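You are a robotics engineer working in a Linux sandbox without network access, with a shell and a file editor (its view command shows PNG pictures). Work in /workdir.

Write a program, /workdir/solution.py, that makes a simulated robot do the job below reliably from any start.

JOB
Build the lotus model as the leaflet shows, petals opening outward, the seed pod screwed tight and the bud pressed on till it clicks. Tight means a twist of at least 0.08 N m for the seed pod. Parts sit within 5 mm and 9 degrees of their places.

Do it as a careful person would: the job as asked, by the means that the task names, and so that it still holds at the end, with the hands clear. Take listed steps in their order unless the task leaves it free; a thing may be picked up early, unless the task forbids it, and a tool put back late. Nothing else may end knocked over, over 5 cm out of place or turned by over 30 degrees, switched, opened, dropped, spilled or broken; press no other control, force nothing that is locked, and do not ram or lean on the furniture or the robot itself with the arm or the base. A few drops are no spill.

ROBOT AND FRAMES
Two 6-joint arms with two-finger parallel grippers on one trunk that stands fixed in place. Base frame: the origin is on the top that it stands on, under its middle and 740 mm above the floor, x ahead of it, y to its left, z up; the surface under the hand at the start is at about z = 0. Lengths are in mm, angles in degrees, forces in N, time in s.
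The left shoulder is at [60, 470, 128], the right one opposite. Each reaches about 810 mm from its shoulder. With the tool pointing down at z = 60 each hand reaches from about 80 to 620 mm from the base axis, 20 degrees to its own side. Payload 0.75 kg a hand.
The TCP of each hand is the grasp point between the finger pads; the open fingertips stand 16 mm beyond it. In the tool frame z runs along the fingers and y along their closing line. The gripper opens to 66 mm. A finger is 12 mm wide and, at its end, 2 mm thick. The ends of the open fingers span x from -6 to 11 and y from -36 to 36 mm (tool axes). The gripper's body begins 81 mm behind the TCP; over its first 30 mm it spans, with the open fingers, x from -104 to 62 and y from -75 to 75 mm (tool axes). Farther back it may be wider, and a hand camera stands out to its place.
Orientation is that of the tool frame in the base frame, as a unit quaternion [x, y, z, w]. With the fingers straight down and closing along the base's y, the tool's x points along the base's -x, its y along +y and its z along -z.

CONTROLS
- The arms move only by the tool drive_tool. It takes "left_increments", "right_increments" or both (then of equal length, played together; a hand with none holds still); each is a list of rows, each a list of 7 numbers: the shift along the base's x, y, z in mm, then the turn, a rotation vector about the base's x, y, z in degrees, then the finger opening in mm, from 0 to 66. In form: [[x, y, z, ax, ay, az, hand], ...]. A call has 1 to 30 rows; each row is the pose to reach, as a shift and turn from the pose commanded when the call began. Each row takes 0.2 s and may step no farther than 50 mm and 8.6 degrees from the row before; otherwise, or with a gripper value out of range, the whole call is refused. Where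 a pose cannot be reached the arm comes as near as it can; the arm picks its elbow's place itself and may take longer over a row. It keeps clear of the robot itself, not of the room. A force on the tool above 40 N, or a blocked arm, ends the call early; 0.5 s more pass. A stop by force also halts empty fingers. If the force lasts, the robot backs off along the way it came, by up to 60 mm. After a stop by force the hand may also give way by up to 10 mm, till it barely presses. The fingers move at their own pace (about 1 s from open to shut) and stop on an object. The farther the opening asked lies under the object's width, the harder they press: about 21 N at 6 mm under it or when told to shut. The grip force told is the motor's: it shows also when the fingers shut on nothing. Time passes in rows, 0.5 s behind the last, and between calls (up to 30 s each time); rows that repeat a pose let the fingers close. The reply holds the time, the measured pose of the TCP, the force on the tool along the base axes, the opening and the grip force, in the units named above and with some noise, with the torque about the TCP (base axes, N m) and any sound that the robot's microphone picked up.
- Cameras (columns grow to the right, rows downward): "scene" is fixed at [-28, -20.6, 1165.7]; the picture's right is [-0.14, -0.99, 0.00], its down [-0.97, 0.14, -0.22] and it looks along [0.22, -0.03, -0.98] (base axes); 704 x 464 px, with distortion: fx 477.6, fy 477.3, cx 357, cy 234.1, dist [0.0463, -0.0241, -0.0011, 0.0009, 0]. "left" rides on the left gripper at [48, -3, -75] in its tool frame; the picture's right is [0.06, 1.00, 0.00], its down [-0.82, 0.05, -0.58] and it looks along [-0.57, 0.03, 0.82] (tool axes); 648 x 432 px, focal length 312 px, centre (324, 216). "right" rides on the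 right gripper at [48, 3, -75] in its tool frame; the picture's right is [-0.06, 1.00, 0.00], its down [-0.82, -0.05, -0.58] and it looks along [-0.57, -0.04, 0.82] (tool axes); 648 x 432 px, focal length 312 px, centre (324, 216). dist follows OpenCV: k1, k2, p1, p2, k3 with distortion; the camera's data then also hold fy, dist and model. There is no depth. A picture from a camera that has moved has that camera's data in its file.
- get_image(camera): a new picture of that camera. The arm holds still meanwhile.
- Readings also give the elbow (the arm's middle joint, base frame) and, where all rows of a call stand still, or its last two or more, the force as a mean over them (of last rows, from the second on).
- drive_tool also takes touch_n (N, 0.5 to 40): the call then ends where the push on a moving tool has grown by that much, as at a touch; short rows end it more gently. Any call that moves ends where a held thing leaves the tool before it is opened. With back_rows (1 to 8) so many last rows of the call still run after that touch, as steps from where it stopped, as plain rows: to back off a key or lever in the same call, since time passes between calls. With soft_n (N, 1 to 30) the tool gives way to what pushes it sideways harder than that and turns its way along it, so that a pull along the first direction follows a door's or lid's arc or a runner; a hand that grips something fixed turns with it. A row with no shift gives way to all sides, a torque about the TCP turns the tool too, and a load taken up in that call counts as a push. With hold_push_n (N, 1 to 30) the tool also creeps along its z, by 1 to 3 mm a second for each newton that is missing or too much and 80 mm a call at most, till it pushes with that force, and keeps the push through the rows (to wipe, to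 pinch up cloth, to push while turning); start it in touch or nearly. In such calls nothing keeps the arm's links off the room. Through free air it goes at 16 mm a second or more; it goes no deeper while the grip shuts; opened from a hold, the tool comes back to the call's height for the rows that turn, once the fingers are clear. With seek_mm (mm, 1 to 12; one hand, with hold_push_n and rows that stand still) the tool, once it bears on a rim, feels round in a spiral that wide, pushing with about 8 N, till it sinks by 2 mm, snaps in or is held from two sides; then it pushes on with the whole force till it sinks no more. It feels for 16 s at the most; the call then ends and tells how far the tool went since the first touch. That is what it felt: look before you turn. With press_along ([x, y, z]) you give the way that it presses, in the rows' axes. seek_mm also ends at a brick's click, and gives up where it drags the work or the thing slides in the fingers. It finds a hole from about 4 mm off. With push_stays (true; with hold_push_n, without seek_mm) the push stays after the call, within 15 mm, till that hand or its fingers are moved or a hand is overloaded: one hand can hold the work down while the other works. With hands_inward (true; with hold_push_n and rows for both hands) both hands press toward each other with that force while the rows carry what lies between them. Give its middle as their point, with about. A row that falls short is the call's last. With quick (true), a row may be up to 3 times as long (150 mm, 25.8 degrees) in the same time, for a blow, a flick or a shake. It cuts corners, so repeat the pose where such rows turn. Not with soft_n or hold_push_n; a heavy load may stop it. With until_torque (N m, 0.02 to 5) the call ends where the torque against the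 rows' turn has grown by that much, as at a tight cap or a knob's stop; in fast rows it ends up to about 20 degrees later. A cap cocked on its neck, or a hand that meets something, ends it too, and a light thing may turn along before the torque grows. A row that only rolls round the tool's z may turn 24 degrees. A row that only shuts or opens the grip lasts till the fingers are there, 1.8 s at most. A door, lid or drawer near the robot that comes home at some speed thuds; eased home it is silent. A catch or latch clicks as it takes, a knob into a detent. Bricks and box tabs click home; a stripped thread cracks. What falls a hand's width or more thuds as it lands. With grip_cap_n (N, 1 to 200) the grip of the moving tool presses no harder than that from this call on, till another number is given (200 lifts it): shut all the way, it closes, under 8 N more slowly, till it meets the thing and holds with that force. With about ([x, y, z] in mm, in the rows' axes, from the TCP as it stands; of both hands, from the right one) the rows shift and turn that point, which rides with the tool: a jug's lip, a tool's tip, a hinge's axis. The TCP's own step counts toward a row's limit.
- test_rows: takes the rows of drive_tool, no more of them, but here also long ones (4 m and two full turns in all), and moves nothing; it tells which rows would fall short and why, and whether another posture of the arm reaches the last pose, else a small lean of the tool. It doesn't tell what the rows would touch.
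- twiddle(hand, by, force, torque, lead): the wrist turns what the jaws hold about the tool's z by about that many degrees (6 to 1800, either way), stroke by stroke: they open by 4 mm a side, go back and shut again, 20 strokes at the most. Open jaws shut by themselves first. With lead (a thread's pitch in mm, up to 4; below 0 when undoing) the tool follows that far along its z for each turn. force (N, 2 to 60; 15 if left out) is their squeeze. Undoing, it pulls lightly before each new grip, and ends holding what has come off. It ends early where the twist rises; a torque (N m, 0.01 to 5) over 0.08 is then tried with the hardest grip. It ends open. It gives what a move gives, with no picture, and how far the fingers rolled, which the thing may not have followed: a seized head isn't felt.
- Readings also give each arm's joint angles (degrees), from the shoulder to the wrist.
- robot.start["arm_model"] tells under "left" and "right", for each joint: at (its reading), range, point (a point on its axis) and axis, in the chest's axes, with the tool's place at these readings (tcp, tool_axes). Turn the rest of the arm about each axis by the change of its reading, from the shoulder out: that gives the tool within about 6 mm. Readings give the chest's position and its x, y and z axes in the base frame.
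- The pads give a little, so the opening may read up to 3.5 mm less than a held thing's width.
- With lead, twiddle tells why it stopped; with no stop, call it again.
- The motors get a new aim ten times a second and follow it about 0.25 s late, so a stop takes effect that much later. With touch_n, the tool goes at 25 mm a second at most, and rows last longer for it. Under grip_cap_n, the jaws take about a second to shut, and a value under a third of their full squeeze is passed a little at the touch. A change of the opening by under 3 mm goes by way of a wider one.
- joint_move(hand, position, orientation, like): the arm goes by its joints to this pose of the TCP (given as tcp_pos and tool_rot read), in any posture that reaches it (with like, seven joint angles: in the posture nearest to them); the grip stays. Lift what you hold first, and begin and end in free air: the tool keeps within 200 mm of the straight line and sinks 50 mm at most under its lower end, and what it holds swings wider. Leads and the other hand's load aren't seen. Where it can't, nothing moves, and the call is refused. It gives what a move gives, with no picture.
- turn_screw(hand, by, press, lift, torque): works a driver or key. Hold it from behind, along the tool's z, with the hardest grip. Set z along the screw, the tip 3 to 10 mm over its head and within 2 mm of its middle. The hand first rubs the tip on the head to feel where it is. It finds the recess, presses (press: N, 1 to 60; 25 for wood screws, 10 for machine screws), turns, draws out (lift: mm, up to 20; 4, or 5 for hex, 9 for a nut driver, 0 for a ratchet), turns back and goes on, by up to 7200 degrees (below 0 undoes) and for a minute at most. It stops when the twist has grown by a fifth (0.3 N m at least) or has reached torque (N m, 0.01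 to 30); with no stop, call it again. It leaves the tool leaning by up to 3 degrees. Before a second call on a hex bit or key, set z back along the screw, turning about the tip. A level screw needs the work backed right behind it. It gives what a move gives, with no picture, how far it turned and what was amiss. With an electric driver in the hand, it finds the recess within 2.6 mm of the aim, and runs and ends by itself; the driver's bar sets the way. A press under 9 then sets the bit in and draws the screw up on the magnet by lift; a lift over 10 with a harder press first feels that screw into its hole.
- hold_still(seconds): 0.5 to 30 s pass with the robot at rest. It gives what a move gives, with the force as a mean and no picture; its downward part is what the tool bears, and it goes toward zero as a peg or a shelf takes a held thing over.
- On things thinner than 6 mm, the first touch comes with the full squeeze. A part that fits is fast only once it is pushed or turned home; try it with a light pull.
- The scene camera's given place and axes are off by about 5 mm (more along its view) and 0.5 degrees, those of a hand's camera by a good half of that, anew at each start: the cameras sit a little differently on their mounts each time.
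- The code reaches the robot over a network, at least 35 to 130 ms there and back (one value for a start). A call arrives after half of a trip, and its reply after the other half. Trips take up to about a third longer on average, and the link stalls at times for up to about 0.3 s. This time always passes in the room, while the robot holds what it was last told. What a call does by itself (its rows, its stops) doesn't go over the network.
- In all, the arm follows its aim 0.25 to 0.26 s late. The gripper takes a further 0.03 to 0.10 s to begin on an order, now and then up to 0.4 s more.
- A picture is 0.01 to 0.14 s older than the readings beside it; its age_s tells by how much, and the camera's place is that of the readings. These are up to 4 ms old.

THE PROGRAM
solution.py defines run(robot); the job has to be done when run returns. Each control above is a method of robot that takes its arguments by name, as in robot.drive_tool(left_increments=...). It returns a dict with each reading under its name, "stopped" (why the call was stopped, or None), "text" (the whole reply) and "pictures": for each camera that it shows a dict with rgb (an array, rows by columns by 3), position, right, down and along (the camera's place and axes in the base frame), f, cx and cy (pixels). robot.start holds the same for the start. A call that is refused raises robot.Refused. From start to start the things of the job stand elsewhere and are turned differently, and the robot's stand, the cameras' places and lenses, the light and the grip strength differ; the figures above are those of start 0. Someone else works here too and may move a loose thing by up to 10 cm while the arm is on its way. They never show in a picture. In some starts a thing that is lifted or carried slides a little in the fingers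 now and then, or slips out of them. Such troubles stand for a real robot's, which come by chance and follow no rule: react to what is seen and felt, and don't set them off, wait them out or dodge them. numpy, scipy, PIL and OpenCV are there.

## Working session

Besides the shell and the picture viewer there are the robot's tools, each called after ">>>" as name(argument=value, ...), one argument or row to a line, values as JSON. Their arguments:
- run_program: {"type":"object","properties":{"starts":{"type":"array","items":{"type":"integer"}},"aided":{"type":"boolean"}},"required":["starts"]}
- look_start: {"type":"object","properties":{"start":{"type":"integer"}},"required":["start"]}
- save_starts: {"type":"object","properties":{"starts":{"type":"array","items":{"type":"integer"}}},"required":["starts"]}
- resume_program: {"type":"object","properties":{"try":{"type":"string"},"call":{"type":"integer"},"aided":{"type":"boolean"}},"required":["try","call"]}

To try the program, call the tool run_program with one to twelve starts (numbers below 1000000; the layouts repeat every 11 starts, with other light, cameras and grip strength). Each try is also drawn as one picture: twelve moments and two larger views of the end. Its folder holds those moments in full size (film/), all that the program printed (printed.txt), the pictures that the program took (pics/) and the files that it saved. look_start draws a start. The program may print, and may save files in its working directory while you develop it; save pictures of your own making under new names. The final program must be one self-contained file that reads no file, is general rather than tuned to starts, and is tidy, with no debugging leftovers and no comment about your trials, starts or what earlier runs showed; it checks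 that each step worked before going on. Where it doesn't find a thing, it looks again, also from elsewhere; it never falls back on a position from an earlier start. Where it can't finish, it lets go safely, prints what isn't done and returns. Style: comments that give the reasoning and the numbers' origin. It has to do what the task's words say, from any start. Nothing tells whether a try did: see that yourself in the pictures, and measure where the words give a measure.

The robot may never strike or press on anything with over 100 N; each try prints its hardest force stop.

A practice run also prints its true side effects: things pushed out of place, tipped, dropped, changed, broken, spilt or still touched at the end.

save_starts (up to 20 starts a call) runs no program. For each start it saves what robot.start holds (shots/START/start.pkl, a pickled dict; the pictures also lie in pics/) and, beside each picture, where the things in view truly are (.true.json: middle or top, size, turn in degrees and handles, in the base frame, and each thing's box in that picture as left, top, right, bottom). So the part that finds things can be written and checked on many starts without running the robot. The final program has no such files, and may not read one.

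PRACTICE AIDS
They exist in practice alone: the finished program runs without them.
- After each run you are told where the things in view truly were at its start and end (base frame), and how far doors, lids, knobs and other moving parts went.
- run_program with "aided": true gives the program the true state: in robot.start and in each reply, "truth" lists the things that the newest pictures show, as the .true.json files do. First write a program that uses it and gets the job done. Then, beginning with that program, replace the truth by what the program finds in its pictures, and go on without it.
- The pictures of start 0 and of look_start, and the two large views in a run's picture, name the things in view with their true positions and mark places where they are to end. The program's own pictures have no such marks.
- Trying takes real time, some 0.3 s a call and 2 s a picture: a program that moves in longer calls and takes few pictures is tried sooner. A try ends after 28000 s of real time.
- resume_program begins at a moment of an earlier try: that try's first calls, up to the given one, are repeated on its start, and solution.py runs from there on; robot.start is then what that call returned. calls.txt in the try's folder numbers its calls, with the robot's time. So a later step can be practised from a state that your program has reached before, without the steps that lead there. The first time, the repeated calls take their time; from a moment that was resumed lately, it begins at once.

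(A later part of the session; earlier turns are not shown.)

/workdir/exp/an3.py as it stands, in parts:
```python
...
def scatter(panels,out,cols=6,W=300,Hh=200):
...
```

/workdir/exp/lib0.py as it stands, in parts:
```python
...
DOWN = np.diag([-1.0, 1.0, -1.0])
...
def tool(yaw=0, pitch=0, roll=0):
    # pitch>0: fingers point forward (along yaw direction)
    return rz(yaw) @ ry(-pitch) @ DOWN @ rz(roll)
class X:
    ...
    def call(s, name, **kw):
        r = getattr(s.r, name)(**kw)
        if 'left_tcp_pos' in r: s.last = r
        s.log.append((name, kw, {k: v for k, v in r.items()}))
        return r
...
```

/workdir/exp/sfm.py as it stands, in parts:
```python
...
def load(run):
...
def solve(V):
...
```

View /workdir/v/a.png

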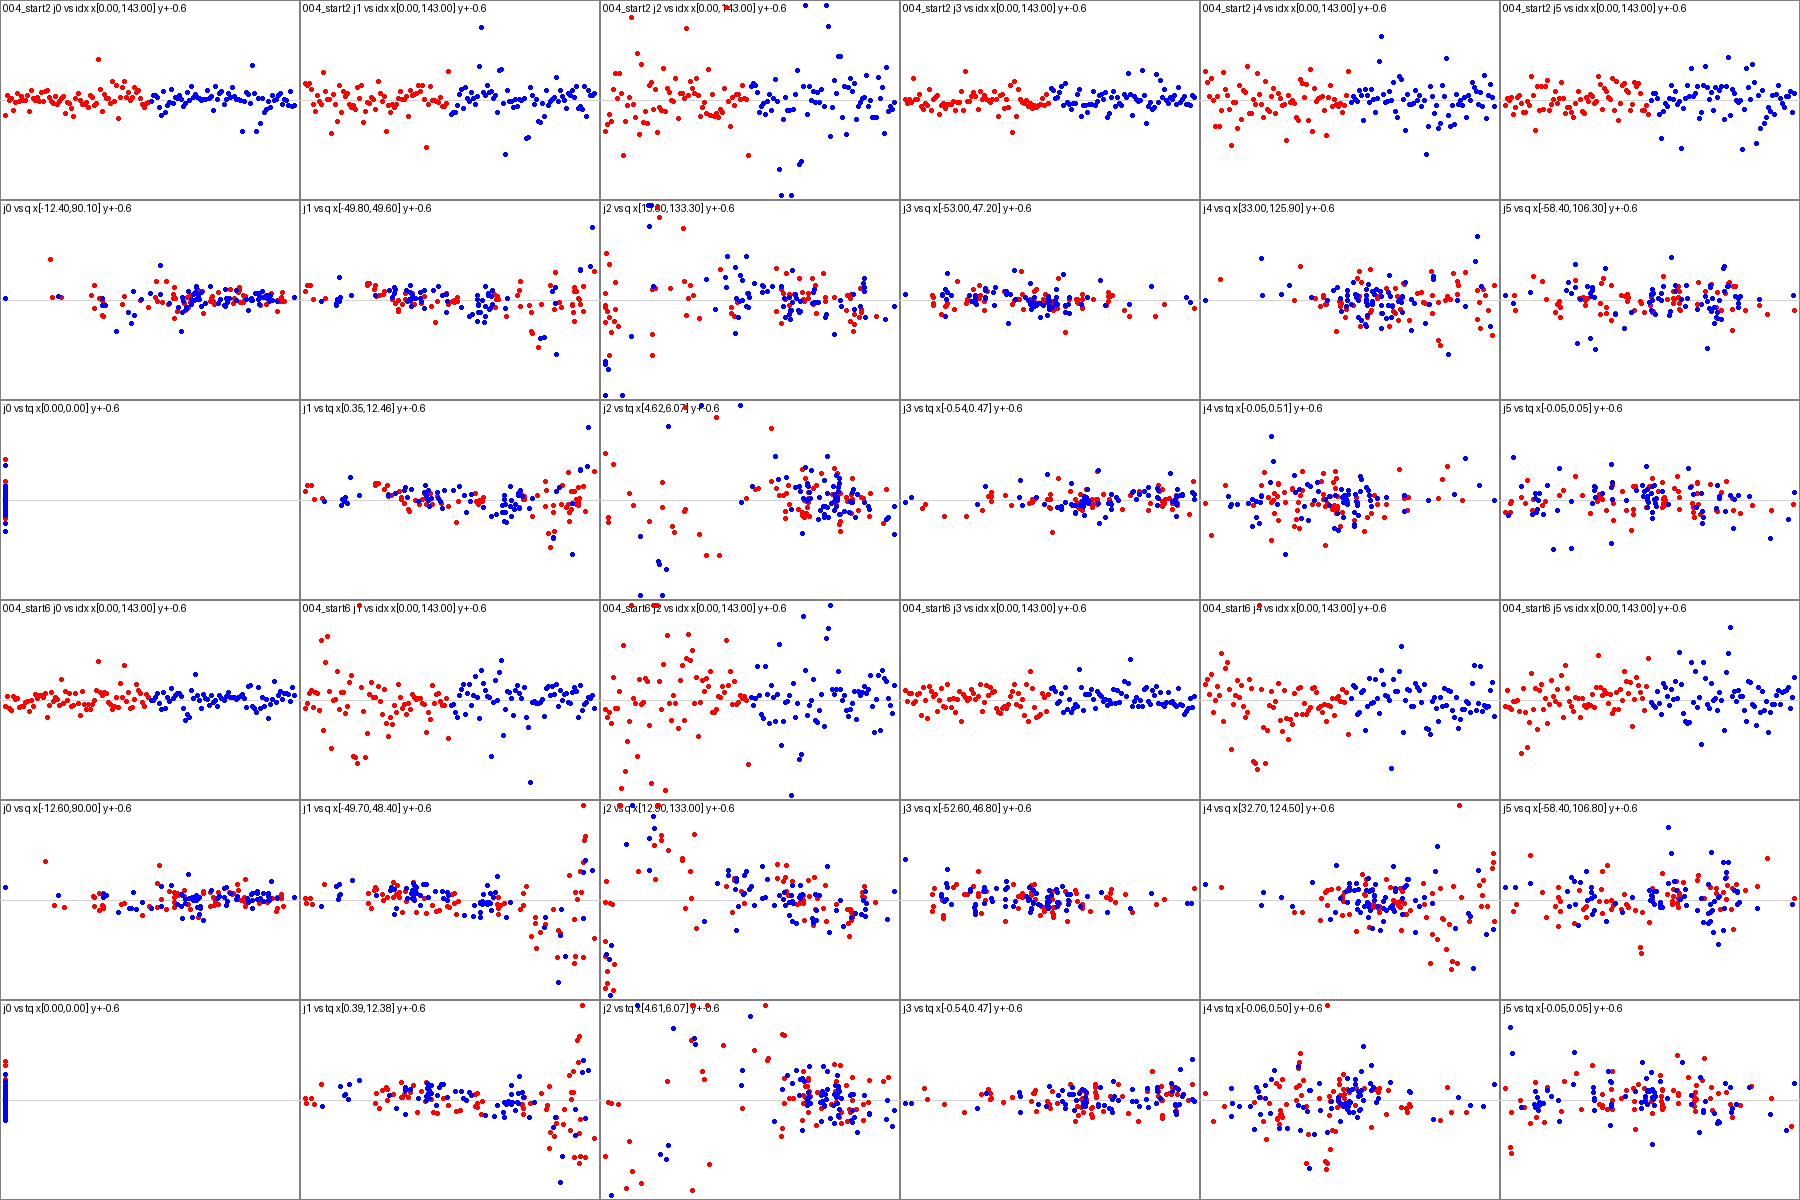

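```bash
cd /workdir; cat > exp/an4.py <<'EOF'
import sys; sys.path.insert(0,'/workdir/exp')
from an3 import *
from scipy.optimize import least_squares
J6=[0,1,3,4,5,6]
def ik(am,q,P,R):
    q=q.copy()
    for _ in range(6):
        p,r,ax,pt=fk(am,q,True)
        e=np.c_[P-p,Rot.from_matrix(R@r.transpose(0,2,1)).as_rotvec()*200]
        J=np.concatenate([np.cross(ax,p[:,None]-pt),ax*200],2).transpose(0,2,1)
        q[:,J6]+=np.degrees(np.linalg.solve(J.transpose(0,2,1)@J+1*np.eye(6),(J.transpose(0,2,1)@e[...,None]))[...,0])
    return q
def tqs(am,q):
    p0,Rr,ax,pt=fk(am,q,True); tq=np.zeros((len(q),6))
    for j in range(1,6):
        for (c,w,jm) in ((pt[:,2],0.9,1),(pt[:,4],0.9,2),(p0-130*Rr[:,:,2]-10*Rr[:,:,0],1.0,5)):
            if j<=jm: tq[:,j]+=np.einsum('ni,ni->n',np.cross(c-pt[:,j],[0,0,-w*9.81e-3]),ax[:,j])
    return tq
if __name__=='__main__':
  panels=[]
  for run in sys.argv[1:]:
    st,log=pickle.load(open(f'/workdir/runs/{run}/log.pkl','rb'))
    for h in ('left','right'):
        am=st['arm_model'][h]; P=np.array(st[h+'_tcp_pos']); R=np.diag([-1.,1,-1]); Ps=[];Rs=[];Q=[];Fs=[];Qp=[]; Pp=[];Rp=[]
        for name,kw,r in log:
            if name=='drive_tool' and h+'_increments' in kw:
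                rows=np.array(kw[h+'_increments']); row=rows[-1]; prev=rows[-3] if len(rows)>2 else rows[0]*0
                Pp.append(P+prev[:3]); Rp.append(Rot.from_rotvec(prev[3:6],degrees=True).as_matrix()@R)
                P=P+row[:3]; R=Rot.from_rotvec(row[3:6],degrees=True).as_matrix()@R
                Ps.append(P);Rs.append(R);Q.append(r[h+'_joint angles']);Fs.append(r[h+'_contact_force']+r[h+'_wrist_torque'])
        Ps,Rs,Q,Fs,Pp,Rp=map(np.array,(Ps,Rs,Q,Fs,Pp,Rp)); qc=ik(am,Q,Ps,Rs); qp=ik(am,Q,Pp,Rp)
        e=(Q-qc)[:,J6]; dq=(qc-qp)[:,J6]; tq=tqs(am,Q)
        p,r,ax,pt=fk(am,Q,True); tau=np.einsum('nji,ni->nj',np.cross(ax,p[:,None]-pt)/1000,Fs[:,:3])+np.einsum('nji,ni->nj',ax,Fs[:,3:])
        cs=['red' if a>25 else 'green' for a in Q[:,3]]
        for j in range(6): panels.append((f'{run} {h} j{j} vs dq',np.clip(dq[:,j],-4,4),e[:,j],cs,2.0))
        for j in range(6): panels.append((f'j{j} vs tau',tau[:,j],e[:,j],cs,2.0))
        for j in range(6): panels.append((f'j{j} vs tq',tq[:,j],e[:,j],cs,2.0))
  scatter(panels,'/workdir/v/a.png')
EOF
python3 exp/an4.py 004_start9
```

```text
(no output)
```

View /workdir/v/a.png

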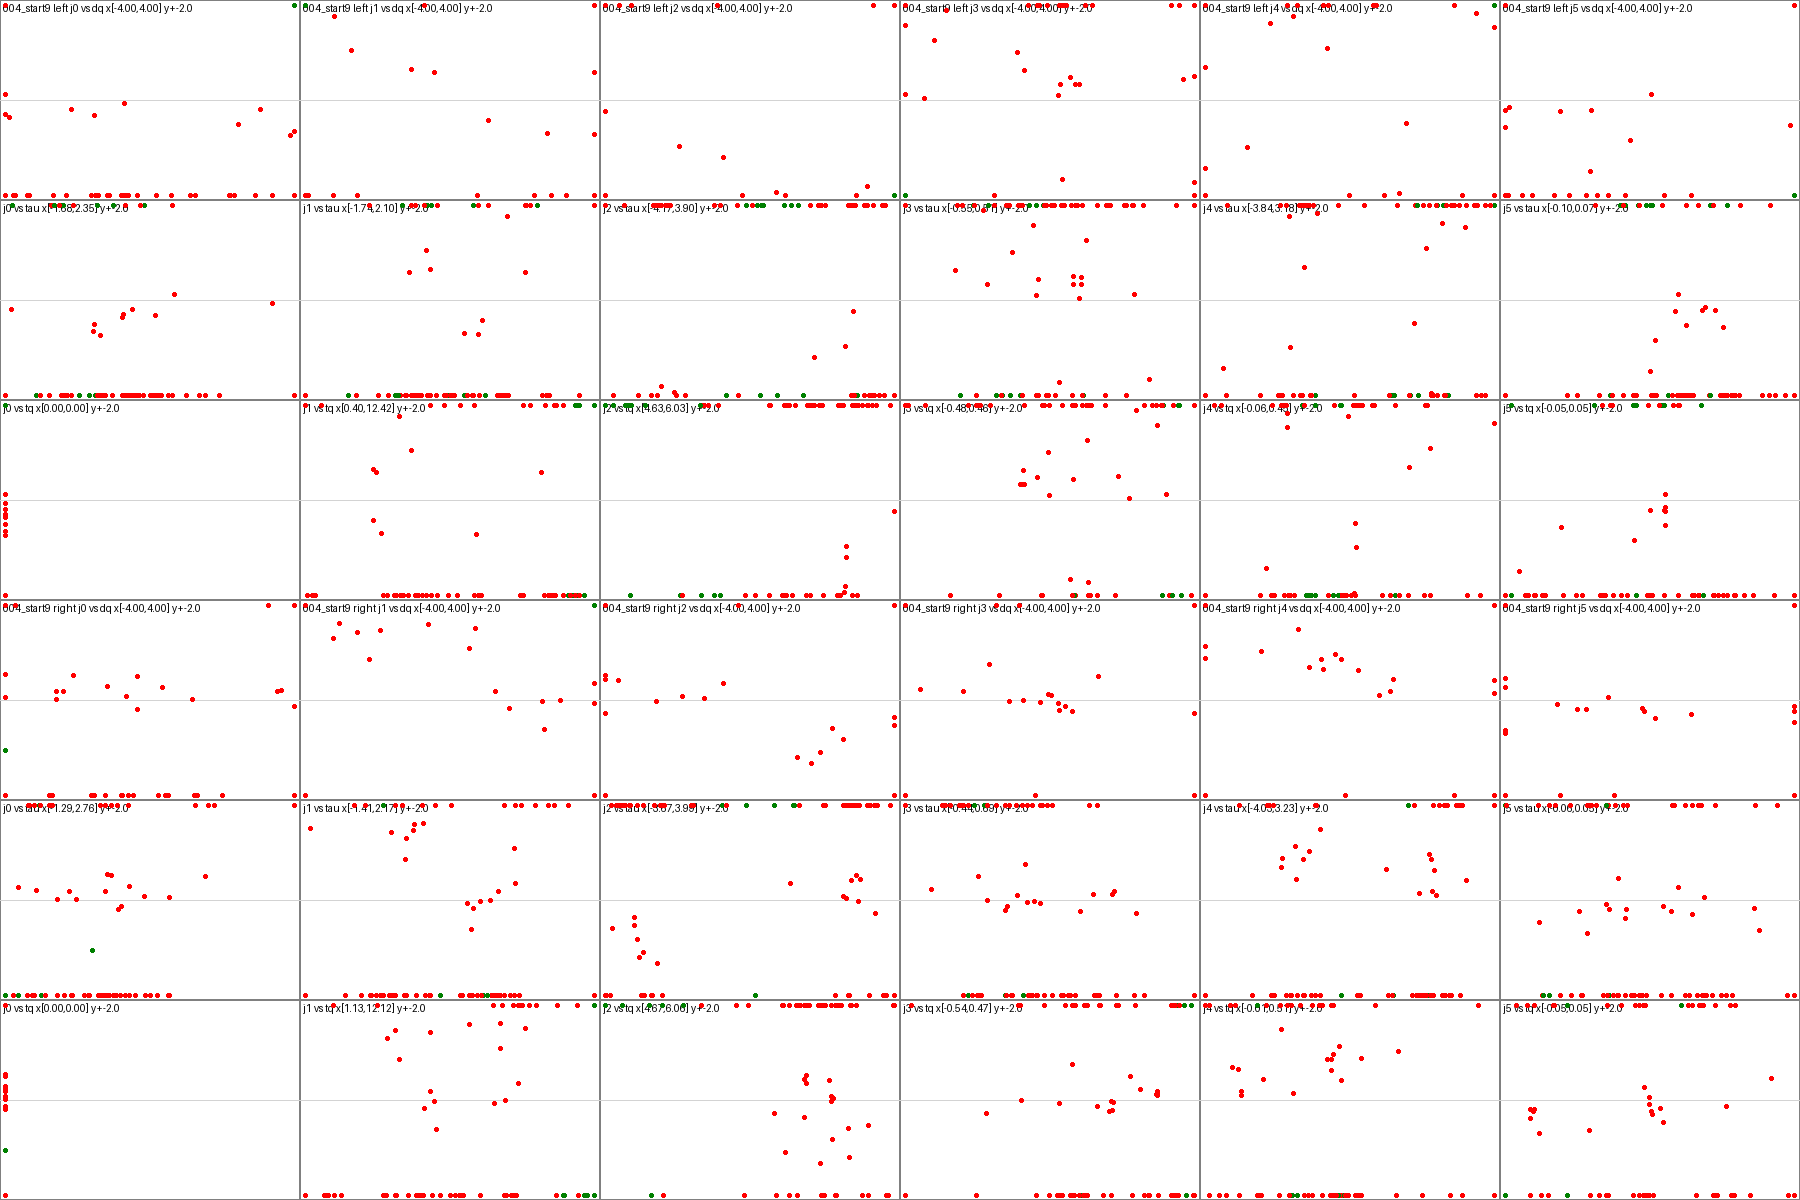

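```bash
cd /workdir; python3 - <<'EOF'
import pickle
st,log=pickle.load(open('runs/004_start9/log.pkl','rb'))
ks={}
for name,kw,r in log:
    for k,v in r.items():
        if k not in ks: ks[k]=v
print([k for k in ks if k not in st]); 
for k in ks:
    if k not in st and k!='truth': print(k,ks[k])
EOF
cat > exp/kin.py <<'EOF'
J6=[0,1,3,4,5,6]
def fk1(am,q):
    R=np.eye(3); t=np.zeros(3); ax=[];pt=[]
    for k,j in enumerate(J6):
        a=np.array(am['axis'][j],float); a/=np.linalg.norm(a); p=np.array(am['point'][j])
        ax.append(R@a); pt.append(R@p+t+[0,0,128])
        Rj=Rot.from_rotvec((q[k]-am['at'][j])*a,degrees=True).as_matrix()
        t=t+R@(p-Rj@p); R=R@Rj
    T=Rot.from_matrix(np.array(am['tool_axes']).T).as_matrix()
    return R@np.array(am['tcp'])+t+[0,0,128],R@T,np.array(ax),np.array(pt)
def ik1(am,q,P,R):
    q=np.array(q,float)
    for _ in range(30):
        p,r,ax,pt=fk1(am,q)
        e=np.r_[P-p,Rot.from_matrix(R@r.T).as_rotvec()*200]
        if np.abs(e).max()<1e-3: break
        J=np.c_[np.cross(ax,p-pt),ax*200].T
        d=np.degrees(np.linalg.solve(J.T@J+np.eye(6),J.T@e)); q+=d/max(1,np.abs(d).max()/20)
    return q
EOF
cat > exp/e3.py <<'EOF'
def run(robot):
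    x = X(robot); rng=np.random.default_rng(0); out=[]
    H=('left','right'); AM=robot.start['arm_model']
    cmd={h:[np.array(robot.start[h+'_tcp_pos']),DOWN.copy()] for h in H}
    qc={h:ik1(AM[h],np.array(robot.start[h+'_joint angles'])[J6],*cmd[h]) for h in H}
    def to(qn,n,hold,tag):
        kw={}
        for h in H:
            rows=[]
            for i in range(1,n+1):
                p,R,_,_=fk1(AM[h],qc[h]+(qn[h]-qc[h])*i/n)
                rows.append([*map(float,p-cmd[h][0]),*map(float,Rot.from_matrix(R@cmd[h][1].T).as_rotvec(degrees=True)),66.])
            kw[h+'_increments']=rows+[rows[-1]]*hold; cmd[h]=[p,R]; qc[h]=qn[h].copy()
        r=x.call('drive_tool',**kw)
        out.append((tag,{h:qc[h].copy() for h in H},{k:v for k,v in r.items() if k!='truth'}))
        if r['stopped']: print(r['stopped'])
    for k,(p,R) in enumerate([([300,200,240],(-30,0)),([420,300,240],(-40,20)),([200,230,240],(-60,-20)),([330,150,240],(-10,0)),([330,480,240],(20,0))]):
        q0={h:ik1(AM[h],qc[h],np.array(p)*[1,s,1],tool(R[0]*s,R[1])) for h,s in zip(H,(1,-1))}
        to(q0,14,0,'base')
        for _ in range(3): to(q0,1,0,'hold')
        if k<2:
            d=0
            for s in [1]*10+[-1]*20+[1]*14:
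                d+=0.2*s; to({h:q0[h]+d for h in H},1,1,'stair')
        for _ in range(30):
            sc=rng.choice([0.5,1,2]); to({h:q0[h]+rng.uniform(-1,1,6)*sc for h in H},int(rng.choice([2,4])),1,'rand')
    pickle.dump((AM,out),open('out.pkl','wb'))
EOF
cat exp/lib0.py exp/kin.py exp/e3.py > solution.py
```

```text
["left joints allow a turn about the tool's z of", "right joints allow a turn about the tool's z of", 'taken', 'left hand out of reach, approached as far as the arm can', 'right hand out of reach, approached as far as the arm can']
left joints allow a turn about the tool's z of [170.0, -170.0]
right joints allow a turn about the tool's z of [170.0, -170.0]
taken 
left hand out of reach, approached as far as the arm can row 10 (row 10: joint 5 at its end (1 is at the shoulder); short by 19.0 mm and 6.0 degrees)
right hand out of reach, approached as far as the arm can row 4 (row 4: the arm is stretched; short by 11.0 mm and 4.0 degrees)
```

>>> run_program(
  starts=[2,6],
)

```text
start 2: the program ran to its end; ended at 328 s after 258 calls; force stops 0; side effects: none; picture: runs/005_start2/film.png
truly, at the start (base frame, mm): blue pond base middle [307.0, -27.0, 13.0], turned -90.0 degrees; flower stem middle [183.0, -22.0, 58.0], turned -92.0 degrees; large petal middle [177.0, 359.0, 3.0], turned -17.0 degrees; large petal middle [287.0, 116.0, 11.0], turned -115.0 degrees; large petal middle [124.0, 161.0, 3.0], turned -10.0 degrees; large petal middle [432.0, 385.0, 11.0], turned 118.0 degrees; large petal middle [480.0, 97.0, 3.0], turned 93.0 degrees; large petal middle [164.0, 284.0, 3.0], turned -166.0 degrees; small petal middle [341.0, -516.0, 3.0], turned 82.0 degrees; small petal middle [288.0, -189.0, 11.0],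 turned -81.0 degrees; small petal middle [206.0, -460.0, 3.0], turned 85.0 degrees; small petal middle [278.0, -494.0, 3.0], turned -4.0 degrees; small petal middle [399.0, -358.0, 11.0], turned 86.0 degrees; small petal middle [492.0, -396.0, 7.0], turned -176.0 degrees; yellow stamen ring middle [98.0, -210.0, 12.0], turned -4.0 degrees; bud stalk middle [441.0, -345.0, 84.0], turned -90.0 degrees
truly, at the end (base frame, mm): blue pond base middle [307.0, -27.0, 13.0], turned -90.0 degrees; flower stem middle [183.0, -22.0, 58.0], turned -92.0 degrees; large petal middle [177.0, 359.0, 3.0], turned -17.0 degrees; large petal middle [287.0, 116.0, 11.0], turned -115.0 degrees; large petal middle [124.0, 161.0, 3.0], turned -10.0 degrees; large petal middle [432.0, 385.0, 11.0], turned 118.0 degrees; large petal middle [480.0, 97.0, 3.0], turned 93.0 degrees; large petal middle [164.0, 284.0, 3.0], turned -166.0 degrees; small petal middle [341.0, -516.0, 3.0], turned 82.0 degrees; small petal middle [288.0, -189.0, 11.0], turned -81.0 degrees; small petal middle [206.0, -460.0, 3.0], turned 85.0 degrees; small petal middle [278.0, -494.0, 3.0], turned -4.0 degrees; small petal middle [399.0, -358.0, 11.0], turned 86.0 degrees; small petal middle [492.0, -396.0, 7.0], turned -176.0 degrees; yellow stamen ring middle [98.0, -210.0, 12.0], turned -4.0 degrees; bud stalk middle [441.0, -345.0, 84.0], turned -90.0 degrees

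start 6: the program ran to its end; ended at 319 s after 258 calls; force stops 0; side effects: none; picture: runs/005_start6/film.png
truly, at the start (base frame, mm): blue pond base middle [328.0, -40.0, 13.0], turned -90.0 degrees; flower stem middle [495.0, 368.0, 58.0], turned -153.0 degrees; large petal middle [187.0, 118.0, 3.0], turned -100.0 degrees; large petal middle [237.0, 455.0, 3.0], turned 179.0 degrees; large petal middle [433.0, 56.0, 3.0], turned -13.0 degrees; large petal middle [126.0, 299.0, 3.0], turned -23.0 degrees; large petal middle [409.0, 431.0, 6.0], turned 98.0 degrees; large petal middle [425.0, 257.0, 11.0], turned 83.0 degrees; small petal middle [448.0, -164.0, 9.0], turned -128.0 degrees; small petal middle [199.0, -77.0, 3.0], turned 148.0 degrees; small petal middle [341.0, -289.0, 11.0], turned -136.0 degrees; small petal middle [204.0, -334.0, 3.0], turned -77.0 degrees; small petal middle [449.0, -457.0, 10.0], turned -163.0 degrees; small petal middle [380.0, -500.0, 7.0], turned 109.0 degrees; yellow stamen ring middle [522.0, -313.0, 12.0], turned -90.0 degrees; bud stalk middle [441.0, -345.0, 84.0], turned -90.0 degrees
truly, at the end (base frame, mm): blue pond base middle [328.0, -40.0, 13.0], turned -90.0 degrees; flower stem middle [495.0, 368.0, 58.0], turned -153.0 degrees; large petal middle [187.0, 118.0, 3.0], turned -100.0 degrees; large petal middle [237.0, 455.0, 3.0], turned 179.0 degrees; large petal middle [433.0, 56.0, 3.0], turned -13.0 degrees; large petal middle [126.0, 299.0, 3.0], turned -23.0 degrees; large petal middle [409.0, 431.0, 6.0], turned 98.0 degrees; large petal middle [425.0, 257.0, 11.0], turned 83.0 degrees; small petal middle [448.0, -164.0, 9.0], turned -128.0 degrees; small petal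 middle [199.0, -77.0, 3.0], turned 148.0 degrees; small petal middle [341.0, -289.0, 11.0], turned -136.0 degrees; small petal middle [204.0, -334.0, 3.0], turned -77.0 degrees; small petal middle [449.0, -457.0, 10.0], turned -163.0 degrees; small petal middle [380.0, -500.0, 7.0], turned 109.0 degrees; yellow stamen ring middle [522.0, -313.0, 12.0], turned -90.0 degrees; bud stalk middle [441.0, -345.0, 84.0], turned -90.0 degrees
```

```bash
cd /workdir; cat > exp/an5.py <<'EOF'
import sys; sys.path.insert(0,'/workdir/exp')
from an3 import *
from an4 import tqs,J6
panels=[]
for run in sys.argv[1:]:
    AM,out=pickle.load(open(f'/workdir/runs/{run}/out.pkl','rb'))
    print([k for o in out for k in o[2] if 'reach' in k])
    for h in ('left','right'):
        qc=np.array([o[1][h] for o in out]); Q=np.array([o[2][h+'_joint angles'] for o in out]); tag=np.array([o[0] for o in out]); q=Q[:,J6]
        e=q-qc; dq=np.diff(q,axis=0,prepend=q[:1])
        col={'base':'black','hold':'green','stair':'red','rand':'blue'}; cs=[col[t] for t in tag]
        for j in range(6): panels.append((f'{run} {h} j{j} e vs idx',np.arange(len(e)),e[:,j],cs,2.0))
        m=tag=='stair'
        if h=='left':
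            for j in range(6): panels.append((f'j{j} stair q vs qc',qc[m,j][:44]-qc[0,j],q[m,j][:44]-qc[0,j],['red']*10+['blue']*20+['green']*14,3.0))
            for j in range(6): panels.append((f'j{j} e vs dq',np.clip(dq[tag=='rand',j],-3,3),e[tag=='rand',j],['blue']*999,2.0))
scatter(panels,'/workdir/v/a.png')
EOF
python3 exp/an5.py 005_start2 005_start6
```

```text
[]
[]
```

View /workdir/v/a.png

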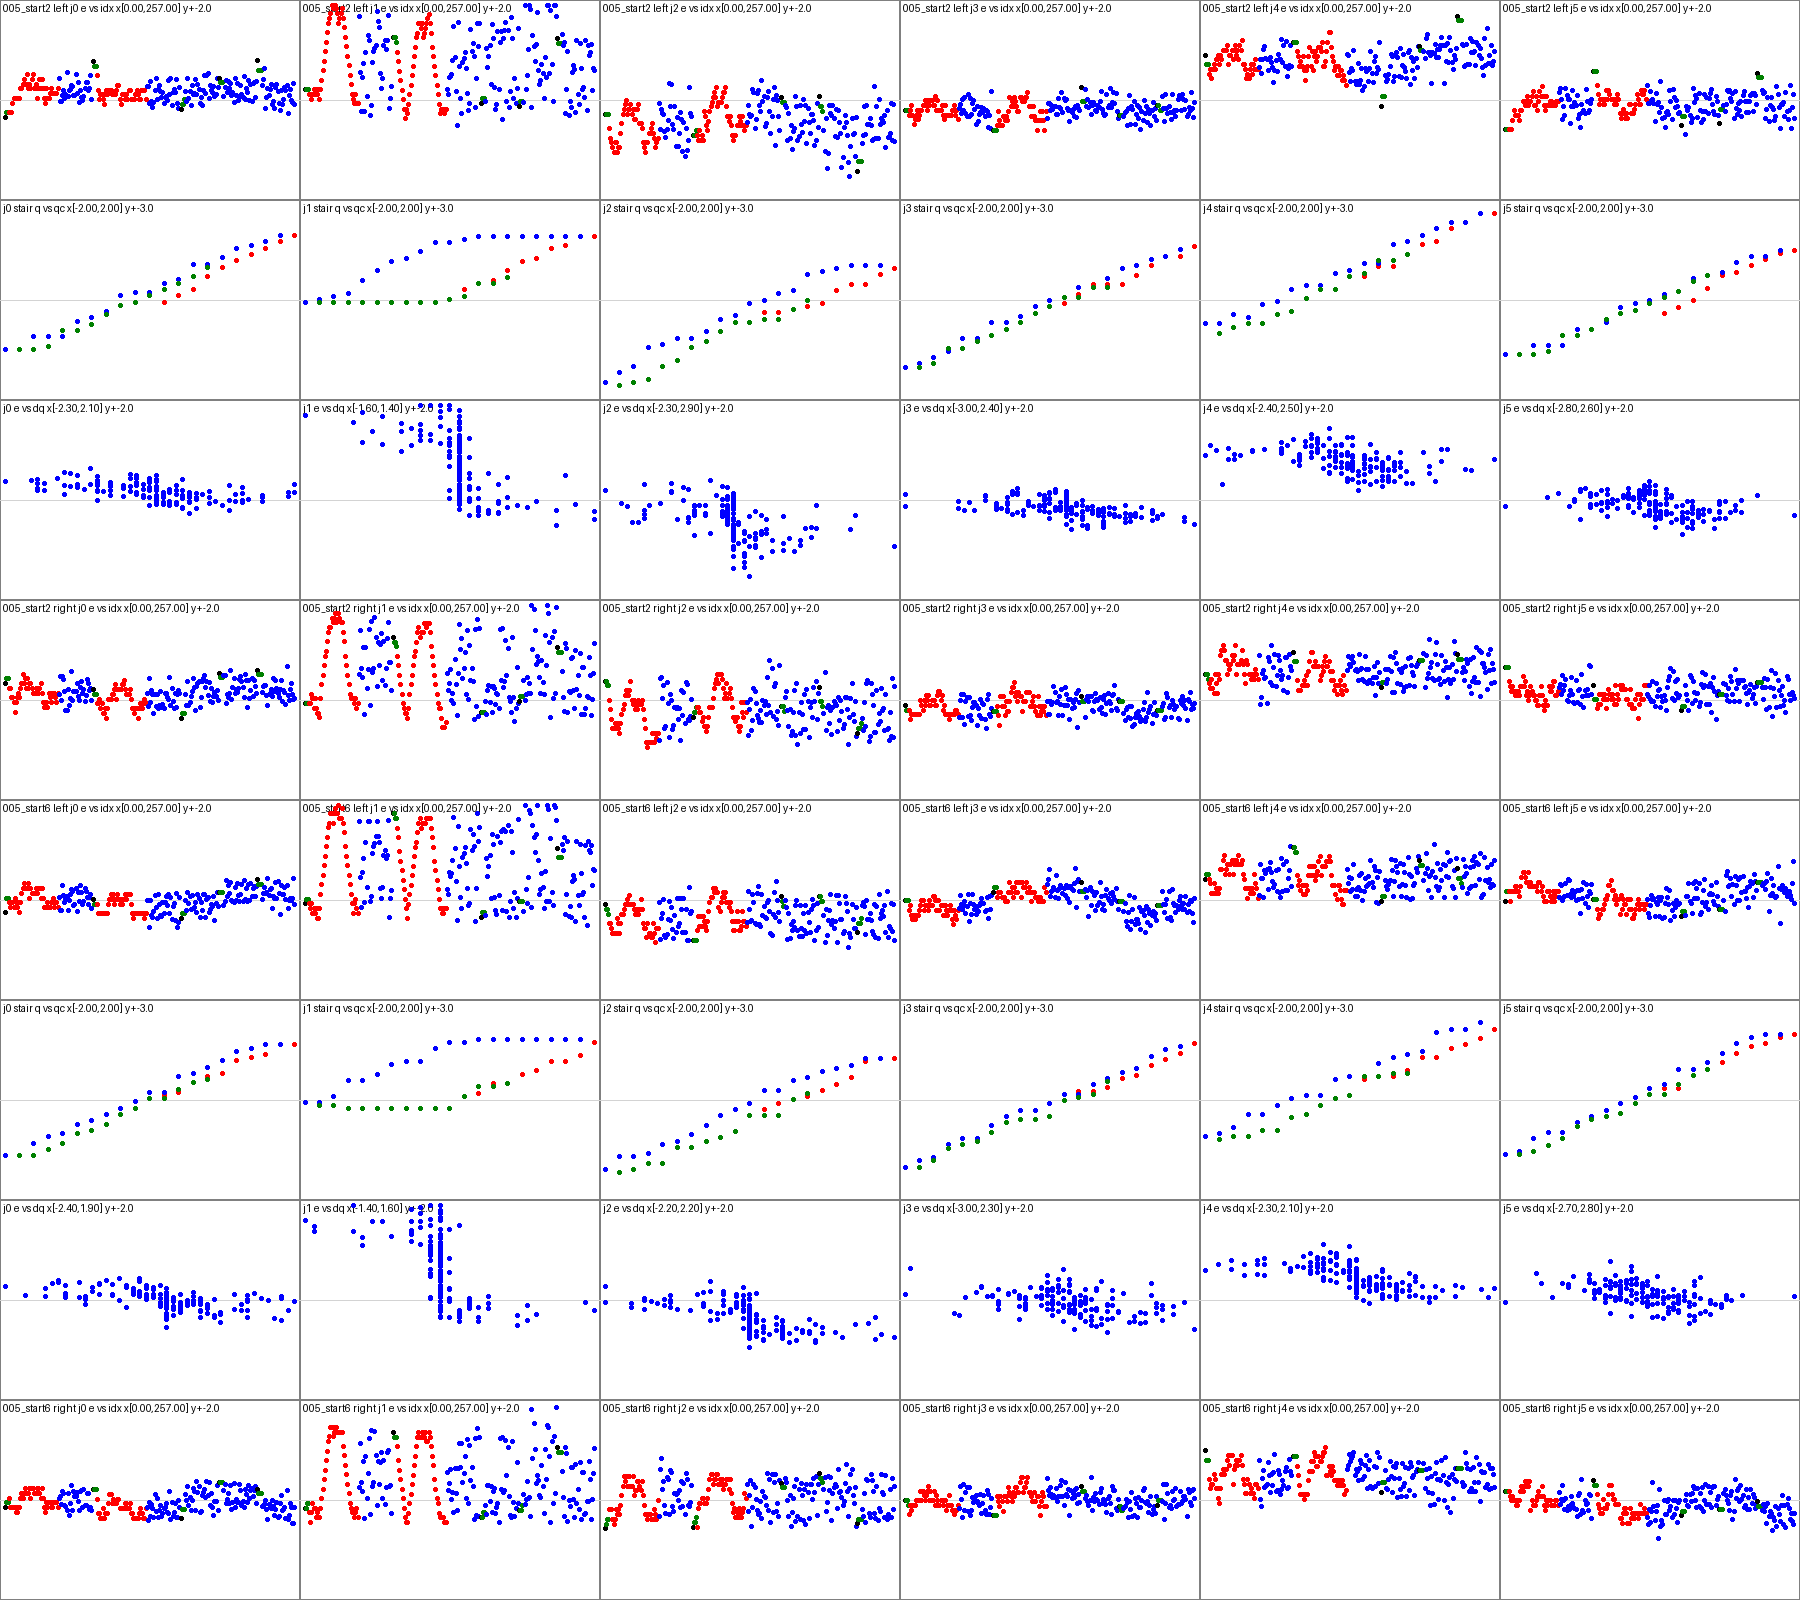

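```bash
cd /workdir
python3 - <<'EOF'
import pickle,sys,numpy as np
sys.path.insert(0,'/workdir/exp')
from an4 import tqs,J6
np.set_printoptions(precision=3, suppress=True, linewidth=190)
for i in (0,1,2,3,5):
    am=pickle.load(open(f'shots/{i}/start.pkl','rb'))['arm_model']
    for h in am:
        P=np.array(am[h]['point']); a=np.radians(am[h]['at'][1]); v=P[3]-P[1]; r=np.hypot(*v[:2])*np.sign(np.sin(a+.196))
        print(i,h,P[1],np.round([r*np.cos(a)-v[2]*np.sin(a),r*np.sin(a)+v[2]*np.cos(a),np.linalg.norm(P[5]-P[3]),np.linalg.norm(am[h]['tcp']-P[5])],2),np.round(np.array(am[h]['tool_axes'])@(am[h]['tcp']-P[5]),2),np.round(np.array(am[h]['tool_axes'])@(am[h]['tcp']-P[6]),2),np.round(np.array(am[h]['tool_axes'])@np.array(am[h]['axis'][6]),4))
for run in ('005_start2','005_start6'):
    AM,out=pickle.load(open(f'/workdir/runs/{run}/out.pkl','rb'))
    for h in ('left','right'):
        qc=np.array([o[1][h] for o in out]); Q=np.array([o[2][h+'_joint angles'] for o in out]); tag=np.array([o[0] for o in out]); q=Q[:,J6]
        e=q-qc; dq=np.diff(q,axis=0,prepend=q[:1]); tq=tqs(AM[h],Q); s=''
        seg=np.cumsum(tag=='base')
        for j in range(6):
            m=(np.abs(dq[:,j])>0.15)&(np.abs(dq[:,j])<1.0)
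            A=np.c_[-np.sign(dq[m,j]),np.eye(6)[seg[m]][:,1:]]
            if j==1: A=np.c_[-np.sign(dq[m,j])*(tq[m,1]-5),A]
            c=np.linalg.lstsq(A,e[m,j],rcond=None)[0]; s+=f' j{j}: {c[:1+(j==1)]} sd {np.std(e[m,j]-A@c):.2f}'
            if j==1: s+=str(c[2:].round(1))+str(np.array([tq[seg==k,1].mean() for k in range(1,6)]).round(1))
        print(s)
EOF
```

```text
0 left [ 60. 470.   0.] [ 59.59 300.06 300.03 199.81] [  0.18   0.02 199.82] [ 0.09  0.06 95.01] [-0.001  0.    -1.   ]
0 right [  60. -470.    0.] [ 59.53 300.   299.99 199.81] [  0.06   0.02 199.81] [ 0.02  0.02 95.01] [0.001 0.    1.   ]
1 left [ 60. 470.   0.] [ 59.59 300.02 300.02 199.82] [  0.12   0.02 199.82] [ 0.   -0.03 95.01] [-0.001 -0.    -1.   ]
1 right [  60. -470.    0.] [ 59.53 300.   299.97 199.71] [  0.08  -0.   199.71] [-0.02 -0.04 95.  ] [0.001 0.    1.   ]
2 left [ 60. 470.   0.] [ 59.53 299.99 300.01 199.72] [  0.05   0.01 199.71] [-0.02 -0.03 95.01] [-0.001 -0.    -1.   ]
2 right [  60. -470.    0.] [ 59.5  300.   300.08 199.81] [  0.08   0.04 199.82] [-0.01  0.01 95.01] [ 0.001 -0.     1.   ]
3 left [ 60. 470.   0.] [ 59.55 300.08 299.92 199.72] [  0.04   0.   199.71] [-0.04 -0.   94.9 ] [-0.001  0.    -1.   ]
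3 right [  60. -470.    0.] [ 59.53 300.02 300.06 199.72] [  0.19  -0.02 199.71] [ 0.07  0.04 95.  ] [0.001 0.    1.   ]
5 left [ 60. 470.   0.] [ 59.56 300.06 299.95 199.72] [  0.06  -0.02 199.71] [ 0.07 -0.01 95.01] [-0.001  0.    -1.   ]
5 right [  60. -470.    0.] [ 59.51 300.   300.05 199.71] [  0.05  -0.06 199.7 ] [-0.04 -0.02 95.  ] [0.001 0.    1.   ]
 j0: [0.097] sd 0.15 j1: [0.066 0.696] sd 0.17[0.9 0.6 0.7 1.1 0.5][7.5 6.9 6.8 9.  4.9] j2: [0.291] sd 0.20 j3: [0.091] sd 0.13 j4: [0.151] sd 0.17 j5: [0.081] sd 0.20
 j0: [0.13] sd 0.12 j1: [0.047 0.749] sd 0.14[0.8 0.6 0.6 1.  0.4][7.5 6.9 6.7 9.  4.9] j2: [0.37] sd 0.22 j3: [0.108] sd 0.12 j4: [0.179] sd 0.17 j5: [0.048] sd 0.18
 j0: [0.137] sd 0.09 j1: [0.04  0.813] sd 0.22[0.8 0.7 0.5 1.1 0.4][7.5 6.9 6.8 9.  4.9] j2: [0.253] sd 0.14 j3: [0.09] sd 0.12 j4: [0.206] sd 0.16 j5: [0.1] sd 0.16
 j0: [0.125] sd 0.09 j1: [0.037 0.73 ] sd 0.18[0.6 0.5 0.5 0.9 0.3][7.4 6.9 6.7 9.  4.9] j2: [0.305] sd 0.14 j3: [0.067] sd 0.12 j4: [0.203] sd 0.16 j5: [0.08] sd 0.16
```

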